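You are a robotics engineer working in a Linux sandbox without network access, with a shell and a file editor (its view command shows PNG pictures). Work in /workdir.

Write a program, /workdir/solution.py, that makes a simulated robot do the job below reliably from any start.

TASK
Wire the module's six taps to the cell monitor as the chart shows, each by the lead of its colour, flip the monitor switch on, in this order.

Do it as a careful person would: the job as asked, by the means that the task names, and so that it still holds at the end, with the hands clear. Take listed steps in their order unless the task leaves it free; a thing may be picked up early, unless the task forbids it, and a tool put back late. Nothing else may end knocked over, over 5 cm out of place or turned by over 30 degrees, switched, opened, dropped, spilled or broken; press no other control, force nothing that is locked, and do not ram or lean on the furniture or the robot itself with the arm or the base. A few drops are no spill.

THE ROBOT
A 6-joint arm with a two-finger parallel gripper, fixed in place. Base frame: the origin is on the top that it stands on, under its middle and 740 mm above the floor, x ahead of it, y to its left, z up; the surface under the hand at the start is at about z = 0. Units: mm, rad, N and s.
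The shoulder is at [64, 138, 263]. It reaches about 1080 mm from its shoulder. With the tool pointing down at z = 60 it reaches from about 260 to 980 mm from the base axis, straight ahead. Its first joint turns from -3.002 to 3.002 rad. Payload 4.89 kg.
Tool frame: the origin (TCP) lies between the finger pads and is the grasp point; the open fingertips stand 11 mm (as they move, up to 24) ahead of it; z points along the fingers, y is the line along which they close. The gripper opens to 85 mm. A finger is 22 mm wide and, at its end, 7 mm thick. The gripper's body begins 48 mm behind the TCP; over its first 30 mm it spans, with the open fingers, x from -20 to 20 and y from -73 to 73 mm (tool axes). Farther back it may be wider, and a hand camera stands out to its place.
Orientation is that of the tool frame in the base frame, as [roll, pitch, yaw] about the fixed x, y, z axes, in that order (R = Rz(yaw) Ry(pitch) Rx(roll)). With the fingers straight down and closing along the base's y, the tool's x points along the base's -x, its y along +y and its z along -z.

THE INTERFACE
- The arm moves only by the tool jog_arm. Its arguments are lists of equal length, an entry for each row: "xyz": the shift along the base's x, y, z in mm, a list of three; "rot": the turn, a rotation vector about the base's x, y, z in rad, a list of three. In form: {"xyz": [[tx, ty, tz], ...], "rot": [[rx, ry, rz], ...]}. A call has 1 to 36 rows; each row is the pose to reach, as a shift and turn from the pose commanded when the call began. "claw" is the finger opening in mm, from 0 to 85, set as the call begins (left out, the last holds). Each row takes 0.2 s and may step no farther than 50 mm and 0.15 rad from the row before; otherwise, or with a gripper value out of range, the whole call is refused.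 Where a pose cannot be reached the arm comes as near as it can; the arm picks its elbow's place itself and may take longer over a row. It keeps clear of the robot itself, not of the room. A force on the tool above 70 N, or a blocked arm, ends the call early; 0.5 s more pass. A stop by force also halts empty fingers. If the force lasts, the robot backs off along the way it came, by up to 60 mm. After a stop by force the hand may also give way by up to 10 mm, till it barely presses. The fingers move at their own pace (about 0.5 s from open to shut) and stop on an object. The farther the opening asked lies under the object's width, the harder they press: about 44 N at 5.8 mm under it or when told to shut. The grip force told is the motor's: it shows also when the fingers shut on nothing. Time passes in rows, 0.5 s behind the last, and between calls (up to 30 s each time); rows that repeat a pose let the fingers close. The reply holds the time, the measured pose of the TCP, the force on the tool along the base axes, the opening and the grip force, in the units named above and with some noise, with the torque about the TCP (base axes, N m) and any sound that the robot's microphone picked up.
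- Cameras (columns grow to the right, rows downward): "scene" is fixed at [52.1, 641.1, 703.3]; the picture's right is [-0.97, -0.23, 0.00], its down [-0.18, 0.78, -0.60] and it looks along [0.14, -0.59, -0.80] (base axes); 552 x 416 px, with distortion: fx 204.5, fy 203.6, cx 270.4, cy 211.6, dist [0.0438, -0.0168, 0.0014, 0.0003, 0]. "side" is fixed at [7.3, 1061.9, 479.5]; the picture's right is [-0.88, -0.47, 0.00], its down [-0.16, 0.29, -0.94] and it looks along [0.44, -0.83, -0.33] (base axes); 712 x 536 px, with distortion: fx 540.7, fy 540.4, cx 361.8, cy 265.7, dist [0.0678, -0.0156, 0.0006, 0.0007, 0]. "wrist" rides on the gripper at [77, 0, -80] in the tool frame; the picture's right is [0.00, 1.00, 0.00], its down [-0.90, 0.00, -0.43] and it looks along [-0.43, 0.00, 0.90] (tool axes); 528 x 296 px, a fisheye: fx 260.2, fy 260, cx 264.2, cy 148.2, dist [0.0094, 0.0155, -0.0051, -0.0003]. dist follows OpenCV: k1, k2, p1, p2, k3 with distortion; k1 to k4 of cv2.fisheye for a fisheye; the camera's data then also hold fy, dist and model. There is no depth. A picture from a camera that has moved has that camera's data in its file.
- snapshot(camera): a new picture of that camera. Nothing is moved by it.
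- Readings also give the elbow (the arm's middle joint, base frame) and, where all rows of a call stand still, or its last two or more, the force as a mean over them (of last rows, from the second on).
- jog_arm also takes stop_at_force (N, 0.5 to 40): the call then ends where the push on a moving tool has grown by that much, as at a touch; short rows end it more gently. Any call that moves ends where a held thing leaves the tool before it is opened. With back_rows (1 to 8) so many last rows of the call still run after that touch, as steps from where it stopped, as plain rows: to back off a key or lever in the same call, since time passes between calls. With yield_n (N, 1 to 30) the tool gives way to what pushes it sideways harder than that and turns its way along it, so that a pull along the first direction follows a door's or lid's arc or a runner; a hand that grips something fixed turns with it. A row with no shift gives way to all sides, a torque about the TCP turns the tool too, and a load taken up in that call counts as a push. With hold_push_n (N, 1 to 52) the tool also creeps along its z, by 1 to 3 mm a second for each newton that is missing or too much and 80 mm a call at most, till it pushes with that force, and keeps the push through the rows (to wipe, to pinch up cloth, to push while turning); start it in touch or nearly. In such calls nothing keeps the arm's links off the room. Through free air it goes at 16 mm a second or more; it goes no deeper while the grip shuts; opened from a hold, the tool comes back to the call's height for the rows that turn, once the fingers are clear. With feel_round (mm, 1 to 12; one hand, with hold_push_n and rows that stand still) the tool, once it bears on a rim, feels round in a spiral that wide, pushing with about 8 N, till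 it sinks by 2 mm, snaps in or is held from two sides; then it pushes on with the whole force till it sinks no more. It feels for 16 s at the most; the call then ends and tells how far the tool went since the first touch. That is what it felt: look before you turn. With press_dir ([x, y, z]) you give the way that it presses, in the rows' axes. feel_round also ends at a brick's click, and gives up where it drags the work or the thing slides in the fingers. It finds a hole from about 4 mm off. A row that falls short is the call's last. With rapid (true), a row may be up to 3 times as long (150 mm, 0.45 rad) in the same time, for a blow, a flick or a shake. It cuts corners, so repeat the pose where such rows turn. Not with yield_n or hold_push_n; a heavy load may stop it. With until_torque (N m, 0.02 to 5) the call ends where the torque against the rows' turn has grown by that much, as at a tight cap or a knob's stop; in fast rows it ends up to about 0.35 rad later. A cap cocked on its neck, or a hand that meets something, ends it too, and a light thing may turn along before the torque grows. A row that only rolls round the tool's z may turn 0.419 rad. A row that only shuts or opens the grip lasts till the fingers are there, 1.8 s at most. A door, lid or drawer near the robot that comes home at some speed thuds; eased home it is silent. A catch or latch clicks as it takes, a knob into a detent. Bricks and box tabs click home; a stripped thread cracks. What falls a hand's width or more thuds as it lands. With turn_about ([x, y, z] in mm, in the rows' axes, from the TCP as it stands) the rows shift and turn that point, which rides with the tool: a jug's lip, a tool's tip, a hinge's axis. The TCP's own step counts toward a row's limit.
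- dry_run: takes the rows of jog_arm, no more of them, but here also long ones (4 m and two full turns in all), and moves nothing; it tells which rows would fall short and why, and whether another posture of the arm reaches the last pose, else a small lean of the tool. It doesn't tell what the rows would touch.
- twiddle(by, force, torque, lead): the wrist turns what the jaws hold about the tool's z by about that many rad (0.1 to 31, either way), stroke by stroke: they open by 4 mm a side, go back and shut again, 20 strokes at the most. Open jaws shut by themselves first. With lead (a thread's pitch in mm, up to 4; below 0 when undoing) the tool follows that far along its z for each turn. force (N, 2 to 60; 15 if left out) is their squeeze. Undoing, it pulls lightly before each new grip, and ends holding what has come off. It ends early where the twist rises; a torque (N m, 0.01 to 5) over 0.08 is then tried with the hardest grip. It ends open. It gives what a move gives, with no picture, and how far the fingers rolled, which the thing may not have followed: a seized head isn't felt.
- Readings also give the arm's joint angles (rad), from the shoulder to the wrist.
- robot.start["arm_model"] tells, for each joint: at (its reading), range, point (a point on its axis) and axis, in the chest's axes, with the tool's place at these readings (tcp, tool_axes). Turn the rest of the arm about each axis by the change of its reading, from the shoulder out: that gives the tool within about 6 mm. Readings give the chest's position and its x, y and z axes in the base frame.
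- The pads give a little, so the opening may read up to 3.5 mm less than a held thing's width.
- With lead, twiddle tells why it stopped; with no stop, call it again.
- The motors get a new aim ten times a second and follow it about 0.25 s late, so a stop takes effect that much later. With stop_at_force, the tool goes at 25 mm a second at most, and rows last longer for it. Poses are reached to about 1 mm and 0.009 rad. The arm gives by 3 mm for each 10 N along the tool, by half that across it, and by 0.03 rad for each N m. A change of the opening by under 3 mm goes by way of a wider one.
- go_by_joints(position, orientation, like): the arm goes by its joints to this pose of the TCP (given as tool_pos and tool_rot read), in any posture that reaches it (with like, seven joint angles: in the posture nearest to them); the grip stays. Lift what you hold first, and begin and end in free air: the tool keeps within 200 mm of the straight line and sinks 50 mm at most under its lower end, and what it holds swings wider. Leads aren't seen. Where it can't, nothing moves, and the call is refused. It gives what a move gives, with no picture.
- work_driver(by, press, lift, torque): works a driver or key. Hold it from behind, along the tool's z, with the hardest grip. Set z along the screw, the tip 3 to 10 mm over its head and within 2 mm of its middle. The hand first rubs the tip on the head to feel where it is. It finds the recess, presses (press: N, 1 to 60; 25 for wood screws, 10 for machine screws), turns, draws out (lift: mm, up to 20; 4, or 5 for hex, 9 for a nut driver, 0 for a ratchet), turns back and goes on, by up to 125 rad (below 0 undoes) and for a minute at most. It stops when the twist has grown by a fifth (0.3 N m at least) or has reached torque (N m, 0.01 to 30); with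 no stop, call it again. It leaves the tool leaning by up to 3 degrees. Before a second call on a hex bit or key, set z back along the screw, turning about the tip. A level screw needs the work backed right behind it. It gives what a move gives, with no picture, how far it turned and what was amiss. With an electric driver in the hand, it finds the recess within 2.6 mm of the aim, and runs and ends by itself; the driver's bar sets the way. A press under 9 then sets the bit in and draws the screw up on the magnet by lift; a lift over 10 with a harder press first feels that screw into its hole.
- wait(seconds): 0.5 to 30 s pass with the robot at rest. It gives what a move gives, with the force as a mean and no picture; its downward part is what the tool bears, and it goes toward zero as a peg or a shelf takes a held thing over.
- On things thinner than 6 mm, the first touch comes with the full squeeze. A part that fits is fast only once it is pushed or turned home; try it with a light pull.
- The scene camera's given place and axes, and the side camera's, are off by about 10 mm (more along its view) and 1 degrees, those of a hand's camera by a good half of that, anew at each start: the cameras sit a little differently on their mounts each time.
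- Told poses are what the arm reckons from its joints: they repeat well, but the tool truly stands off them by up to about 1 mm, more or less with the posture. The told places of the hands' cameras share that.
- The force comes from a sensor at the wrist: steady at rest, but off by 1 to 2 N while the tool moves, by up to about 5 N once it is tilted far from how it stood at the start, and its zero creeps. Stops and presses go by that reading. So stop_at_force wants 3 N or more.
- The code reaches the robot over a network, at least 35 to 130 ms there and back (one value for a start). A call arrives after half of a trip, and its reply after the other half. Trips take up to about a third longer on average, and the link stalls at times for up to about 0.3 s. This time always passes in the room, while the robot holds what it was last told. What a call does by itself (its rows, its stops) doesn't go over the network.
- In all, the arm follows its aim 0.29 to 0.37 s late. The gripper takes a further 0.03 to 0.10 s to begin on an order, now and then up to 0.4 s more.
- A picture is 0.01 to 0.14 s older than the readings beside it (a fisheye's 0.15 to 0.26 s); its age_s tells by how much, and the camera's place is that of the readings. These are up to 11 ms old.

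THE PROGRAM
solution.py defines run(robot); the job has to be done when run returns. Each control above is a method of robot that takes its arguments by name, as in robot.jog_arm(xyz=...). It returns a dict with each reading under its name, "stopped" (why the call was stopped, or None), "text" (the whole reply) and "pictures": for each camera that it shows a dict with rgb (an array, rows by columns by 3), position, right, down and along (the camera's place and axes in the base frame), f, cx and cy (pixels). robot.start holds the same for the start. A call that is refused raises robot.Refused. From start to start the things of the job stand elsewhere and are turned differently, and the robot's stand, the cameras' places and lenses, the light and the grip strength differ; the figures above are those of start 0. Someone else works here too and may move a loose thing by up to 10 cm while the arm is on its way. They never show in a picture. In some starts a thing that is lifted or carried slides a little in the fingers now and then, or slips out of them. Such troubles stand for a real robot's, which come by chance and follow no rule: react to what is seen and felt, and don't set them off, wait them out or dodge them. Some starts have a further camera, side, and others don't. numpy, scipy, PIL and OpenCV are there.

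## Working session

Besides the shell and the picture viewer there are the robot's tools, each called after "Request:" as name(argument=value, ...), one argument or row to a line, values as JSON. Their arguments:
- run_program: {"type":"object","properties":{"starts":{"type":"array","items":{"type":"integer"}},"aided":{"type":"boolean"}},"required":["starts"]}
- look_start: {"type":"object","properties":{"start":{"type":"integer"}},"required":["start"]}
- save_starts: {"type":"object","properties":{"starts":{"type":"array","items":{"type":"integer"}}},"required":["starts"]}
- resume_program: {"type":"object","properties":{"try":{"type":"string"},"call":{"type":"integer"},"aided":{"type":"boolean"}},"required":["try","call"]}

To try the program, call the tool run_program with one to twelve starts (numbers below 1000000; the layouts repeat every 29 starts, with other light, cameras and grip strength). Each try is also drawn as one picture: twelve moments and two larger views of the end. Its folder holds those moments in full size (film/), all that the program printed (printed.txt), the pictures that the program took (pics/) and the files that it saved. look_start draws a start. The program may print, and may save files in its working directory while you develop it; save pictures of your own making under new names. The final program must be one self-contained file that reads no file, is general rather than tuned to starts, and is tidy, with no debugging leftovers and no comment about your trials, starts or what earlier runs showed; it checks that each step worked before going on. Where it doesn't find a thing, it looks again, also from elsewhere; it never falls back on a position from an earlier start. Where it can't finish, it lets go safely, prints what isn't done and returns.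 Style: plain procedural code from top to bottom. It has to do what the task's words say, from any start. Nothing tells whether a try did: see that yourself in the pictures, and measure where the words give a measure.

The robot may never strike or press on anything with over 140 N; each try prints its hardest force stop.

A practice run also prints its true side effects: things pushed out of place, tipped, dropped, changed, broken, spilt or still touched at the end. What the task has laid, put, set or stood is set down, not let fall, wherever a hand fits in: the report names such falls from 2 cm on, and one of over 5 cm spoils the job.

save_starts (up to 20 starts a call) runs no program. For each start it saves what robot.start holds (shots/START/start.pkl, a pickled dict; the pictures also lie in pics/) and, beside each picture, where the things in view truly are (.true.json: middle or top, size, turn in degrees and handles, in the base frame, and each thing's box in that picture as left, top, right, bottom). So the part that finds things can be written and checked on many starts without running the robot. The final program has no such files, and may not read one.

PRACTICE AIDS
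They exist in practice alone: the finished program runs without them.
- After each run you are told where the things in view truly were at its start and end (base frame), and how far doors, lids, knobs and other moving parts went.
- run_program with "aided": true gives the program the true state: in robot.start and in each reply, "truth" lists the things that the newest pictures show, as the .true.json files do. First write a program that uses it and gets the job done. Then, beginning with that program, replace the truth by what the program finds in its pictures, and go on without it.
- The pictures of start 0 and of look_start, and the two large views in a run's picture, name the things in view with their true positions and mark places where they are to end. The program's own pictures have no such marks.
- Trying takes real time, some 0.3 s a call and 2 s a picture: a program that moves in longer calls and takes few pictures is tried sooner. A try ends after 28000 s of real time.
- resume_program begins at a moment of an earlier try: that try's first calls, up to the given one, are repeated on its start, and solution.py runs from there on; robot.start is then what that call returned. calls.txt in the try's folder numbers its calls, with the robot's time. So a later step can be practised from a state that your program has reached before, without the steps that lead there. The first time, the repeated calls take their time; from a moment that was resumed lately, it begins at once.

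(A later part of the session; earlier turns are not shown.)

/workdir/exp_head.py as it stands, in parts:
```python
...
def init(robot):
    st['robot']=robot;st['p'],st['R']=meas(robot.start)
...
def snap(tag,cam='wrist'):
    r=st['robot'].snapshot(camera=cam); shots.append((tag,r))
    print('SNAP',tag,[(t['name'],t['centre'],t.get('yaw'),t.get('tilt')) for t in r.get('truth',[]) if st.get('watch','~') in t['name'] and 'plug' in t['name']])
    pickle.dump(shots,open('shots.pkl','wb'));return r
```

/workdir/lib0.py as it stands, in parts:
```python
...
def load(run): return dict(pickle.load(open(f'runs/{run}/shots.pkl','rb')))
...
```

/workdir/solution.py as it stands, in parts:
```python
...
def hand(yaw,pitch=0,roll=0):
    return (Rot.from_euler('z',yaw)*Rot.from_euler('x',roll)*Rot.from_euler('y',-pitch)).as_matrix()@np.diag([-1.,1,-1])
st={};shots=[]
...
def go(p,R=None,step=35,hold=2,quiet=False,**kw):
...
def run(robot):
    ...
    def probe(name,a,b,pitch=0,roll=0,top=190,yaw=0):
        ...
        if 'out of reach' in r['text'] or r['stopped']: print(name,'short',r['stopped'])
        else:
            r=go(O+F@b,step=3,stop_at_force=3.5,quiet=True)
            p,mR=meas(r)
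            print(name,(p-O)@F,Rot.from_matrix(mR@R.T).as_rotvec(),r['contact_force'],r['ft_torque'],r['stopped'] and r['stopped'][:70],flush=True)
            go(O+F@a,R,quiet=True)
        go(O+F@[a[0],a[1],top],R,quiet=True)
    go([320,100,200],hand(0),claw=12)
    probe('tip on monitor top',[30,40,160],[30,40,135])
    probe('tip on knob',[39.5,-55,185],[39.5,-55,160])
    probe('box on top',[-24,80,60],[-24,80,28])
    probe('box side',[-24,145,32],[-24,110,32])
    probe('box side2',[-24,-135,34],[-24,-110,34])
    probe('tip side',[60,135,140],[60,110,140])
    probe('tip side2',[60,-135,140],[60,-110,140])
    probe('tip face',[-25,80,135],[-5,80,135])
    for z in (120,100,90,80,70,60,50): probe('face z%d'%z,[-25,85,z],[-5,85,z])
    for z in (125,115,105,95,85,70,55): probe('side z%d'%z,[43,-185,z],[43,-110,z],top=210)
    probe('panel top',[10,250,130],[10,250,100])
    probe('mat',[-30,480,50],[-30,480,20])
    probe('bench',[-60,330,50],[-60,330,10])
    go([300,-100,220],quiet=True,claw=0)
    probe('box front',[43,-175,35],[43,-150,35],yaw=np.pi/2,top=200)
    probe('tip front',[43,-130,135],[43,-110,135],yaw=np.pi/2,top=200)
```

Request:
run_program(
  starts=[0],
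  aided=true,
)

```text
start 0: the program ran to its end; ended at 241 s after 129 calls; force stops 0; side effects: none; picture: runs/010_start0/film.png
truly, at the start (base frame, mm): black lead middle [240.0, 561.0, 10.0]; black plug middle [220.0, 424.0, 14.0], turned -180.0 degrees; black plug middle [260.0, 424.0, 14.0], turned 180.0 degrees; brown lead middle [384.0, 561.0, 10.0]; brown plug middle [364.0, 424.0, 14.0], turned -180.0 degrees; brown plug middle [404.0, 424.0, 14.0], turned 180.0 degrees; red lead middle [312.0, 561.0, 10.0]; red plug middle [292.0, 424.0, 14.0], turned -180.0 degrees; red plug middle [332.0, 424.0, 14.0], turned 180.0 degrees; orange lead middle [312.0, -311.0, 10.0]; orange plug middle [292.0, -174.0, 14.0], turned 0.0 degrees; orange plug middle [332.0, -174.0, 14.0], turned 0.0 degrees; yellow lead middle [240.0, -311.0, 10.0]; yellow plug middle [220.0, -174.0, 14.0], turned 0.0 degrees; yellow plug middle [260.0, -174.0, 14.0], turned 0.0 degrees; green lead middle [384.0, -311.0, 10.0]
truly, at the end (base frame, mm): black lead middle [240.0, 561.0, 10.0]; black plug middle [220.0, 424.0, 14.0], turned -180.0 degrees; black plug middle [260.0, 424.0, 14.0], turned 180.0 degrees; brown lead middle [384.0, 561.0, 10.0]; brown plug middle [364.0, 424.0, 14.0], turned -180.0 degrees; brown plug middle [404.0, 424.0, 14.0], turned 180.0 degrees; red lead middle [312.0, 561.0, 10.0]; red plug middle [292.0, 424.0, 14.0], turned -180.0 degrees; red plug middle [332.0, 424.0, 14.0], turned 180.0 degrees; orange lead middle [312.0, -311.0, 10.0]; orange plug middle [292.0, -174.0, 14.0], turned 0.0 degrees; orange plug middle [332.0, -174.0, 14.0], turned 0.0 degrees; yellow lead middle [240.0, -311.0, 10.0]; yellow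 plug middle [220.0, -174.0, 14.0], turned 0.0 degrees; yellow plug middle [260.0, -174.0, 14.0], turned 0.0 degrees; green lead middle [384.0, -311.0, 10.0]
opped in row 7: the force on the tool changed by as much as was aske
face z100 [-14.54  84.55 100.3 ] [ 0. -0.  0.] [0.0, -0.4, 0.1] [0.05, 0.0, -0.01] stopped in row 6: the force on the tool changed by as much as was aske
face z90 [-15.85  85.64  89.8 ] [ 0. -0.  0.] [0.1, -0.7, 0.1] [0.08, 0.0, -0.01] stopped in row 5: the force on the tool changed by as much as was aske
face z80 [-17.14  84.92  80.1 ] [-0.    0.   -0.01] [-0.2, -0.2, -0.2] [0.01, -0.03, 0.0] stopped in row 5: the force on the tool changed by as much as was aske
face z70 short None
face z60 short None
face z50 short None
side z125 [  42.42 -129.96  124.6 ] [-0. -0.  0.] [-0.2, -2.0, -0.1] [0.02, -0.04, -0.01] stopped in row 21: the force on the tool changed by as much as was ask
side z115 [  44.13 -130.84  115.5 ] [ 0.01  0.   -0.01] [0.3, -1.7, -0.2] [0.07, 0.05, -0.01] stopped in row 21: the force on the tool changed by as much as was ask
side z105 [  42.45 -143.06  105.2 ] [-0. -0.  0.] [-0.1, -0.2, 0.3] [0.03, -0.02, -0.01] stopped in row 17: the force on the tool changed by as much as was ask
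side z95 [  43.55 -152.25   95.1 ] [-0. -0.  0.] [0.4, -0.6, 0.9] [0.04, 0.05, 0.0] stopped in row 14: the force on the tool changed by as much as was ask
side z85 [  42.52 -158.76   85.3 ] [-0. -0.  0.] [-0.5, -0.5, -0.2] [0.08, -0.08, 0.0] stopped in row 12: the force on the tool changed by as much as was ask
side z70 [  43.22 -168.66   69.5 ] [ 0.    0.   -0.01] [0.1, -0.6, 0.4] [0.08, 0.0, -0.01] stopped in row 8: the force on the tool changed by as much as was aske
side z55 [  42.78 -174.36   55.  ] [-0.  0.  0.] [0.0, -0.3, 0.3] [0.05, -0.02, -0.01] stopped in row 6: the force on the tool changed by as much as was aske
panel top [ 10.12 250.32 111.7 ] [-0.  0.  0.] [0.7, -0.3, 1.1] [0.03, 0.04, -0.01] stopped in row 8: the force on the tool changed by as much as was aske
mat [-29.79 480.21  32.5 ] [-0.  0.  0.] [-0.2, -0.3, 1.0] [0.04, -0.02, 0.01] stopped in row 8: the force on the tool changed by as much as was aske
bench [-60.42 329.78  24.5 ] [ 0.   -0.   -0.01] [0.3, 0.2, 0.6] [-0.03, 0.06, 0.0] stopped in row 11: the force on the tool changed by as much as was ask
box front [  43.07 -163.66   35.  ] [0.01 0.01 0.  ] [0.5, -0.3, 0.0] [0.05, 0.06, -0.01] stopped in row 6: the force on the tool changed by as much as was aske
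tip front [  43.13 -121.75  134.8 ] [-0.   -0.01  0.  ] [0.0, -1.2, 0.3] [0.08, 0.0, -0.01] stopped in row 5: the force on the tool changed by as much as was aske
```

```bash
cd /workdir && cat runs/010_start0/printed.txt
```

```text
-> [320. 100. 200.] err [-0.4  0.1  0.3] [-0.41 -0.    0.41] F [-0.1, -0.24, -0.09] T [0.06, 0.0, 0.0] gap 11.6 0.0  
tip on monitor top [ 30.53  40.02 149.5 ] [ 0. -0.  0.] [0.1, 0.1, 1.2] [-0.02, 0.01, 0.0] stopped in row 6: the force on the tool changed by as much as was aske
tip on knob [ 39.23 -55.49 176.4 ] [ 0. -0.  0.] [0.7, 0.1, 0.7] [-0.01, 0.06, 0.01] stopped in row 5: the force on the tool changed by as much as was aske
box on top short None
box side [-23.97 125.56  32.1 ] [-0.  0.  0.] [0.1, -0.1, 0.2] [0.03, 0.03, -0.01] stopped in row 9: the force on the tool changed by as much as was aske
box side2 [ -23.42 -127.15   34.1 ] [ 0. -0.  0.] [0.0, -0.3, 0.1] [0.05, 0.01, -0.01] stopped in row 5: the force on the tool changed by as much as was aske
tip side [ 59.51 128.33 140.3 ] [ 0.   -0.   -0.01] [0.4, 1.4, 0.1] [0.09, 0.05, 0.01] stopped in row 5: the force on the tool changed by as much as was aske
tip side2 [  60.41 -129.57  139.9 ] [ 0. -0.  0.] [-0.4, -2.2, 0.0] [0.04, -0.04, -0.02] stopped in row 4: the force on the tool changed by as much as was aske
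tip face [-10.99  80.09 134.5 ] [ 0. -0.  0.] [-0.9, -0.3, 0.1] [0.0, -0.02, -0.02] stopped in row 7: the force on the tool changed by as much as was aske
face z120 [-10.95  85.59 120.3 ] [ 0.   -0.   -0.01] [-0.8, -0.1, -0.5] [0.0, -0.04, 0.0] stopped in row 7: the force on the tool changed by as much as was aske
face z100 [-14.54  84.55 100.3 ] [ 0. -0.  0.] [0.0, -0.4, 0.1] [0.05, 0.0, -0.01] stopped in row 6: the force on the tool changed by as much as was aske
face z90 [-15.85  85.64  89.8 ] [ 0. -0.  0.] [0.1, -0.7, 0.1] [0.08, 0.0, -0.01] stopped in row 5: the force on the tool changed by as much as was aske
face z80 [-17.14  84.92  80.1 ] [-0.    0.   -0.01] [-0.2, -0.2, -0.2] [0.01, -0.03, 0.0] stopped in row 5: the force on the tool changed by as much as was aske
face z70 short None
face z60 short None
face z50 short None
side z125 [  42.42 -129.96  124.6 ] [-0. -0.  0.] [-0.2, -2.0, -0.1] [0.02, -0.04, -0.01] stopped in row 21: the force on the tool changed by as much as was ask
side z115 [  44.13 -130.84  115.5 ] [ 0.01  0.   -0.01] [0.3, -1.7, -0.2] [0.07, 0.05, -0.01] stopped in row 21: the force on the tool changed by as much as was ask
side z105 [  42.45 -143.06  105.2 ] [-0. -0.  0.] [-0.1, -0.2, 0.3] [0.03, -0.02, -0.01] stopped in row 17: the force on the tool changed by as much as was ask
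side z95 [  43.55 -152.25   95.1 ] [-0. -0.  0.] [0.4, -0.6, 0.9] [0.04, 0.05, 0.0] stopped in row 14: the force on the tool changed by as much as was ask
side z85 [  42.52 -158.76   85.3 ] [-0. -0.  0.] [-0.5, -0.5, -0.2] [0.08, -0.08, 0.0] stopped in row 12: the force on the tool changed by as much as was ask
side z70 [  43.22 -168.66   69.5 ] [ 0.    0.   -0.01] [0.1, -0.6, 0.4] [0.08, 0.0, -0.01] stopped in row 8: the force on the tool changed by as much as was aske
side z55 [  42.78 -174.36   55.  ] [-0.  0.  0.] [0.0, -0.3, 0.3] [0.05, -0.02, -0.01] stopped in row 6: the force on the tool changed by as much as was aske
panel top [ 10.12 250.32 111.7 ] [-0.  0.  0.] [0.7, -0.3, 1.1] [0.03, 0.04, -0.01] stopped in row 8: the force on the tool changed by as much as was aske
mat [-29.79 480.21  32.5 ] [-0.  0.  0.] [-0.2, -0.3, 1.0] [0.04, -0.02, 0.01] stopped in row 8: the force on the tool changed by as much as was aske
bench [-60.42 329.78  24.5 ] [ 0.   -0.   -0.01] [0.3, 0.2, 0.6] [-0.03, 0.06, 0.0] stopped in row 11: the force on the tool changed by as much as was ask
box front [  43.07 -163.66   35.  ] [0.01 0.01 0.  ] [0.5, -0.3, 0.0] [0.05, 0.06, -0.01] stopped in row 6: the force on the tool changed by as much as was aske
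tip front [  43.13 -121.75  134.8 ] [-0.   -0.01  0.  ] [0.0, -1.2, 0.3] [0.08, 0.0, -0.01] stopped in row 5: the force on the tool changed by as much as was aske
```

```bash
cd /workdir && python3 - <<'EOF'
s=open('solution.py').read()
s=s[:s.index("    probe('tip on monitor top'")]
s+='''    go([300,-100,220],quiet=True,claw=0)
    for y in (-158,-150,-135): probe('box bottom',[43,y,60],[43,y,34],yaw=np.pi/2,top=120)
    go(st['p']+[0,0,100],quiet=True,claw=12)
    probe('box on knob',[-18,-58,90],[-18,-58,55])
    for roll in (10,20,30,-20,-30):
        R=hand(psi,0,np.radians(roll))
        for ys in ((-51,-17) if roll>0 else (-85,)):
            H=np.array([0,ys,50.])-19.5*hand(0,0,np.radians(roll))[:,2]
            probe('roll %d at %d'%(roll,ys),H+[-22,0,25],H+[-22,0,-12],roll=roll)
    for roll in (-30,-36,-42):
        H=np.array([0,-17,50.])-19.5*hand(0,0,np.radians(roll))[:,2]
        probe('roll %d'%(roll),H+[-22,0,25],H+[-22,0,-12],roll=roll)
'''
open('solution.py','w').write(s)
EOF
```

```text
(no output)
```

Request:
run_program(
  starts=[0],
  aided=true,
)

```text
start 0: the program ran to its end; ended at 131 s after 74 calls; force stops 0; side effects: none; picture: runs/011_start0/film.png
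truly, at the start (base frame, mm): black lead middle [240.0, 561.0, 10.0]; black plug middle [220.0, 424.0, 14.0], turned -180.0 degrees; black plug middle [260.0, 424.0, 14.0], turned 180.0 degrees; brown lead middle [384.0, 561.0, 10.0]; brown plug middle [364.0, 424.0, 14.0], turned -180.0 degrees; brown plug middle [404.0, 424.0, 14.0], turned 180.0 degrees; red lead middle [312.0, 561.0, 10.0]; red plug middle [292.0, 424.0, 14.0], turned -180.0 degrees; red plug middle [332.0, 424.0, 14.0], turned 180.0 degrees; orange lead middle [312.0, -311.0, 10.0]; orange plug middle [292.0, -174.0, 14.0], turned 0.0 degrees; orange plug middle [332.0, -174.0, 14.0], turned 0.0 degrees; yellow lead middle [240.0, -311.0, 10.0]; yellow plug middle [220.0, -174.0, 14.0], turned 0.0 degrees; yellow plug middle [260.0, -174.0, 14.0], turned 0.0 degrees; green lead middle [384.0, -311.0, 10.0]
truly, at the end (base frame, mm): black lead middle [240.0, 561.0, 10.0]; black plug middle [220.0, 424.0, 14.0], turned -180.0 degrees; black plug middle [260.0, 424.0, 14.0], turned 180.0 degrees; brown lead middle [384.0, 561.0, 10.0]; brown plug middle [364.0, 424.0, 14.0], turned -180.0 degrees; brown plug middle [404.0, 424.0, 14.0], turned 180.0 degrees; red lead middle [312.0, 561.0, 10.0]; red plug middle [292.0, 424.0, 14.0], turned -180.0 degrees; red plug middle [332.0, 424.0, 14.0], turned 180.0 degrees; orange lead middle [312.0, -311.0, 10.0]; orange plug middle [292.0, -174.0, 14.0], turned 0.0 degrees; orange plug middle [332.0, -174.0, 14.0], turned 0.0 degrees; yellow lead middle [240.0, -311.0, 10.0]; yellow plug middle [220.0, -174.0, 14.0], turned 0.0 degrees; yellow plug middle [260.0, -174.0, 14.0], turned 0.0 degrees; green lead middle [384.0, -311.0, 10.0]
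-> [320. 100. 200.] err [ 0.   0.  -0.1] [-0.41 -0.    0.41] F [-0.1, -0.24, -0.04] T [0.06, 0.01, 0.0] gap 11.6 0.0  
box bottom [  43.61 -158.05   41.6 ] [ 0.01  0.   -0.  ] [-0.1, 0.2, 0.3] [-0.03, 0.0, -0.01] stopped in row 8: the force on the tool changed by as much as was aske
box bottom [  42.83 -150.26   41.9 ] [-0.  0. -0.] [-0.4, -0.4, 0.1] [0.07, -0.04, 0.01] stopped in row 9: the force on the tool changed by as much as was aske
box bottom [  42.56 -134.46   41.9 ] [-0.   -0.    0.01] [0.0, -0.1, 0.3] [0.03, 0.02, -0.01] stopped in row 9: the force on the tool changed by as much as was aske
box on knob [-17.84 -57.99  80.9 ] [-0.  0. -0.] [0.1, -0.3, 0.2] [0.05, 0.01, 0.01] None
roll 10 at -51 [-21.98 -54.73  70.3 ] [ 0. -0.  0.] [0.2, -0.2, 1.6] [-0.02, -0.01, 0.0] stopped in row 10: the force on the tool changed by as much as was ask
roll 10 at -17 [-21.94 -19.93  89.9 ] [ 0.   -0.   -0.01] [0.1, -0.4, 1.0] [0.05, 0.01, 0.02] None
roll 20 at -51 [-22.64 -58.04  56.3 ] [-0. -0.  0.] [0.5, -0.5, 0.9] [0.01, 0.07, 0.04] None
roll 20 at -17 [-21.79 -24.63  79.1 ] [-0. -0.  0.] [0.6, -0.8, 1.8] [0.02, 0.04, 0.04] stopped in row 7: the force on the tool changed by as much as was aske
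roll 30 at -51 [-22.01 -60.83  58.1 ] [-0.  0.  0.] [0.3, -0.6, 1.6] [-0.05, 0.04, 0.03] stopped in row 14: the force on the tool changed by as much as was ask
roll 30 at -17 [-21.57 -26.93  81.6 ] [-0.  0.  0.] [0.6, -1.0, 1.2] [0.03, 0.07, 0.03] stopped in row 6: the force on the tool changed by as much as was aske
roll -20 at -85 short None
roll -30 at -85 short None
roll -30 [-21.97  -7.73  61.1 ] [-0.  0.  0.] [-0.1, 0.2, -0.7] [-0.09, -0.04, 0.0] stopped in row 13: the force on the tool changed by as much as was ask
roll -36 [-21.59  -5.43  67.3 ] [ 0.    0.   -0.01] [-0.7, 0.4, -1.6] [-0.2, -0.08, 0.04] stopped in row 10: the force on the tool changed by as much as was ask
roll -42 [-22.31  -4.23  73.8 ] [ 0. -0.  0.] [-0.5, 0.1, -1.7] [-0.19, -0.05, 0.04] stopped in row 8: the force on the tool changed by as much as was aske
```

```bash
cd /workdir && cut -c1-130 runs/011_start0/printed.txt
```

```text
-> [320. 100. 200.] err [ 0.   0.  -0.1] [-0.41 -0.    0.41] F [-0.1, -0.24, -0.04] T [0.06, 0.01, 0.0] gap 11.6 0.0  
box bottom [  43.61 -158.05   41.6 ] [ 0.01  0.   -0.  ] [-0.1, 0.2, 0.3] [-0.03, 0.0, -0.01] stopped in row 8: the force on the t
box bottom [  42.83 -150.26   41.9 ] [-0.  0. -0.] [-0.4, -0.4, 0.1] [0.07, -0.04, 0.01] stopped in row 9: the force on the tool c
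box bottom [  42.56 -134.46   41.9 ] [-0.   -0.    0.01] [0.0, -0.1, 0.3] [0.03, 0.02, -0.01] stopped in row 9: the force on the t
box on knob [-17.84 -57.99  80.9 ] [-0.  0. -0.] [0.1, -0.3, 0.2] [0.05, 0.01, 0.01] None
roll 10 at -51 [-21.98 -54.73  70.3 ] [ 0. -0.  0.] [0.2, -0.2, 1.6] [-0.02, -0.01, 0.0] stopped in row 10: the force on the tool 
roll 10 at -17 [-21.94 -19.93  89.9 ] [ 0.   -0.   -0.01] [0.1, -0.4, 1.0] [0.05, 0.01, 0.02] None
roll 20 at -51 [-22.64 -58.04  56.3 ] [-0. -0.  0.] [0.5, -0.5, 0.9] [0.01, 0.07, 0.04] None
roll 20 at -17 [-21.79 -24.63  79.1 ] [-0. -0.  0.] [0.6, -0.8, 1.8] [0.02, 0.04, 0.04] stopped in row 7: the force on the tool ch
roll 30 at -51 [-22.01 -60.83  58.1 ] [-0.  0.  0.] [0.3, -0.6, 1.6] [-0.05, 0.04, 0.03] stopped in row 14: the force on the tool 
roll 30 at -17 [-21.57 -26.93  81.6 ] [-0.  0.  0.] [0.6, -1.0, 1.2] [0.03, 0.07, 0.03] stopped in row 6: the force on the tool ch
roll -20 at -85 short None
roll -30 at -85 short None
roll -30 [-21.97  -7.73  61.1 ] [-0.  0.  0.] [-0.1, 0.2, -0.7] [-0.09, -0.04, 0.0] stopped in row 13: the force on the tool chang
roll -36 [-21.59  -5.43  67.3 ] [ 0.    0.   -0.01] [-0.7, 0.4, -1.6] [-0.2, -0.08, 0.04] stopped in row 10: the force on the tool
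roll -42 [-22.31  -4.23  73.8 ] [ 0. -0.  0.] [-0.5, 0.1, -1.7] [-0.19, -0.05, 0.04] stopped in row 8: the force on the tool chang
```

```bash
cd /workdir && python3 - <<'EOF'
import pickle,numpy as np
for s in range(29):
    d=pickle.load(open(f'shots/{s}/start.pkl','rb'))
    print(s,d['tool_pos'],d['tool_rot'],d['chest position'],np.round(d['chest axes'],3)[0],d['arm_model']['point'][0],d['pictures']['wrist']['rgb'].shape,d['pictures']['wrist']['model'],d['pictures']['wrist']['f'],np.round((d['pictures']['wrist']['position']-d['tool_pos']),0),d['joint angles'][4:])
EOF
cp exp_head.py solution.py && cat >> solution.py <<'EOF'
def run(robot):
    init(robot)
    for a in (0,-.7,.7):
        go([60+340*np.cos(a),340*np.sin(a),400],hand(a),step=45,hold=1);snap('ov%.1f'%a)
EOF
```

```text
0 [560.9, 118.1, 444.2] [3.142, 0.0, 3.142] [0.2, -0.1, 263.2] [1. 0. 0.] [60.0, 0.0, 0.0] (296, 528, 3) fisheye 260.2 [-77.   1.  80.] [1.576, 1.571, -0.031]
1 [547.0, 54.4, 485.9] [3.141, 0.0, 3.142] [-0.1, -0.0, 262.9] [1. 0. 0.] [60.0, 0.0, 0.0] (296, 528, 3) fisheye 260.2 [-76.  -1.  80.] [1.466, 1.571, -0.166]
2 [370.1, 262.4, 500.3] [-3.142, 0.0, -3.142] [-0.1, 0.0, 262.9] [1. 0. 0.] [60.0, 0.0, 0.0] (296, 528, 3) fisheye 260.2 [-76.  -0.  80.] [1.4, 1.571, 0.367]
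3 [146.6, 451.1, 501.2] [3.141, 0.0, -3.141] [0.1, 0.0, 263.0] [1. 0. 0.] [60.0, 0.0, 0.0] (296, 528, 3) fisheye 260.2 [-77.   0.  80.] [1.422, 1.571, 1.086]
4 [188.2, -553.6, 417.1] [-3.142, 0.0, -3.142] [0.0, -0.1, 263.0] [1. 0. 0.] [60.0, 0.0, 0.0] (296, 528, 3) fisheye 260.2 [-78.  -1.  80.] [1.634, 1.571, -1.581]
5 [510.8, -67.7, 426.8] [3.141, 0.0, 3.142] [-0.1, -0.0, 263.2] [1. 0. 0.] [60.0, 0.0, 0.0] (296, 528, 3) fisheye 260.2 [-77.  -0.  80.] [1.611, 1.571, -0.447]
6 [490.8, -270.5, 455.2] [-3.142, 0.0, 3.141] [-0.1, -0.1, 262.9] [1. 0. 0.] [60.0, 0.0, 0.0] (296, 528, 3) fisheye 260.2 [-76.  -1.  79.] [1.546, 1.571, -0.827]
7 [434.5, 201.2, 439.4] [-3.14, 0.002, -3.141] [-0.1, -0.0, 262.8] [1. 0. 0.] [60.0, 0.0, 0.0] (296, 528, 3) fisheye 260.2 [-76.  -1.  79.] [1.566, 1.573, 0.173]
8 [389.2, -309.7, 440.0] [3.142, 0.0, -3.14] [-0.1, 0.1, 263.0] [1. 0. 0.] [60.0, 0.0, 0.0] (296, 528, 3) fisheye 260.2 [-77.   1.  80.] [1.576, 1.571, -1.058]
9 [503.6, 7.9, 475.0] [-3.141, 0.0, -3.141] [0.1, -0.0, 263.1] [1. 0. 0.] [60.0, 0.0, 0.0] (296, 528, 3) fisheye 260.2 [-78.   0.  79.] [1.484, 1.571, -0.29]
10 [271.5, -490.4, 433.7] [3.142, 0.0, 3.141] [0.0, 0.2, 262.9] [1. 0. 0.] [60.0, 0.0, 0.0] (296, 528, 3) fisheye 260.2 [-77.   1.  80.] [1.6, 1.571, -1.417]
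11 [393.7, 249.3, 464.5] [-3.141, 0.0, -3.14] [0.1, 0.1, 263.1] [1. 0. 0.] [60.0, 0.0, 0.0] (296, 528, 3) fisheye 260.2 [-77.  -1.  80.] [1.496, 1.571, 0.312]
12 [274.6, -489.3, 483.8] [3.14, 0.002, -3.142] [-0.0, -0.2, 263.1] [1. 0. 0.] [60.0, 0.0, 0.0] (296, 528, 3) fisheye 260.2 [-76.  -0.  79.] [1.471, 1.569, -1.41]
13 [535.4, 131.9, 407.7] [3.142, 0.0, 3.141] [-0.0, -0.0, 263.1] [1. 0. 0.] [60.0, 0.0, 0.0] (296, 528, 3) fisheye 260.2 [-77.  -1.  79.] [1.669, 1.571, -0.005]
14 [587.4, -30.2, 410.3] [3.141, 0.002, 3.141] [-0.0, -0.1, 263.1] [ 1. -0.  0.] [60.0, 0.0, 0.0] (296, 528, 3) fisheye 260.2 [-76.   1.  80.] [1.662, 1.571, -0.312]
15 [611.8, 153.4, 442.4] [-3.142, 0.0, -3.142] [-0.1, -0.1, 263.1] [1. 0. 0.] [60.0, 0.0, 0.0] (296, 528, 3) fisheye 260.2 [-76.   1.  80.] [1.566, 1.571, 0.035]
16 [452.2, 135.9, 434.6] [3.138, 0.002, 3.135] [0.1, -0.1, 263.1] [1. 0. 0.] [60.0, 0.0, 0.0] (296, 528, 3) fisheye 260.2 [-78.   1.  79.] [1.573, 1.567, 0.01]
17 [20.6, -468.3, 482.5] [3.141, 0.0, 3.142] [-0.1, -0.1, 262.9] [1. 0. 0.] [60.0, 0.0, 0.0] (296, 528, 3) fisheye 260.2 [-78.  -1.  79.] [1.473, 1.571, -1.944]
18 [425.9, 99.8, 416.7] [3.14, 0.003, 3.138] [0.1, 0.1, 263.1] [1. 0. 0.] [60.0, 0.0, 0.0] (296, 528, 3) fisheye 260.2 [-77.   1.  79.] [1.59, 1.569, -0.093]
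19 [412.5, -194.4, 447.5] [-3.14, -0.002, 3.141] [-0.1, 0.2, 263.2] [ 1. -0.  0.] [60.0, 0.0, 0.0] (296, 528, 3) fisheye 260.2 [-78.   1.  80.] [1.527, 1.573, -0.841]
20 [552.6, -195.6, 463.6] [3.141, 0.0, -3.141] [-0.1, -0.1, 262.8] [ 1. -0.  0.] [60.0, 0.0, 0.0] (296, 528, 3) fisheye 260.2 [-78.  -0.  79.] [1.525, 1.571, -0.634]
21 [317.8, -354.2, 479.3] [3.141, 0.0, -3.141] [-0.0, 0.1, 262.9] [1. 0. 0.] [60.0, 0.0, 0.0] (296, 528, 3) fisheye 260.2 [-78.  -0.  79.] [1.47, 1.571, -1.251]
22 [423.9, -303.8, 435.6] [-3.141, 0.004, -3.142] [-0.1, 0.0, 262.9] [1. 0. 0.] [60.0, 0.0, 0.0] (296, 528, 3) fisheye 260.2 [-78.   0.  80.] [1.593, 1.567, -0.983]
23 [498.3, -312.1, 451.9] [-3.141, 0.0, 3.142] [-0.0, 0.1, 263.0] [ 1. -0.  0.] [60.0, 0.0, 0.0] (296, 528, 3) fisheye 260.2 [-77.   0.  80.] [1.553, 1.571, -0.871]
24 [501.4, 53.9, 443.8] [-3.141, 0.0, -3.14] [0.2, -0.0, 262.9] [1. 0. 0.] [60.0, 0.0, 0.0] (296, 528, 3) fisheye 260.2 [-77.   1.  80.] [1.562, 1.571, -0.185]
25 [555.1, -210.1, 419.2] [-3.14, 0.0, -3.142] [-0.0, -0.2, 263.1] [ 1. -0.  0.] [60.0, 0.0, 0.0] (296, 528, 3) fisheye 260.2 [-78.   0.  80.] [1.637, 1.571, -0.653]
26 [546.2, -234.4, 470.0] [3.142, 0.0, -3.14] [0.1, 0.1, 262.9] [ 1. -0.  0.] [60.0, 0.0, 0.0] (296, 528, 3) fisheye 260.2 [-77.  -1.  80.] [1.508, 1.571, -0.702]
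27 [533.6, -45.4, 439.0] [3.14, 0.0, -3.14] [0.1, 0.0, 263.2] [1. 0. 0.] [60.0, 0.0, 0.0] (296, 528, 3) fisheye 260.2 [-76.  -0.  80.] [1.585, 1.571, -0.382]
28 [337.9, -475.0, 430.3] [-3.141, 0.0, -3.141] [0.0, -0.1, 262.9] [1. 0. 0.] [60.0, 0.0, 0.0] (296, 528, 3) fisheye 260.2 [-77.   1.  80.] [1.606, 1.571, -1.286]
```

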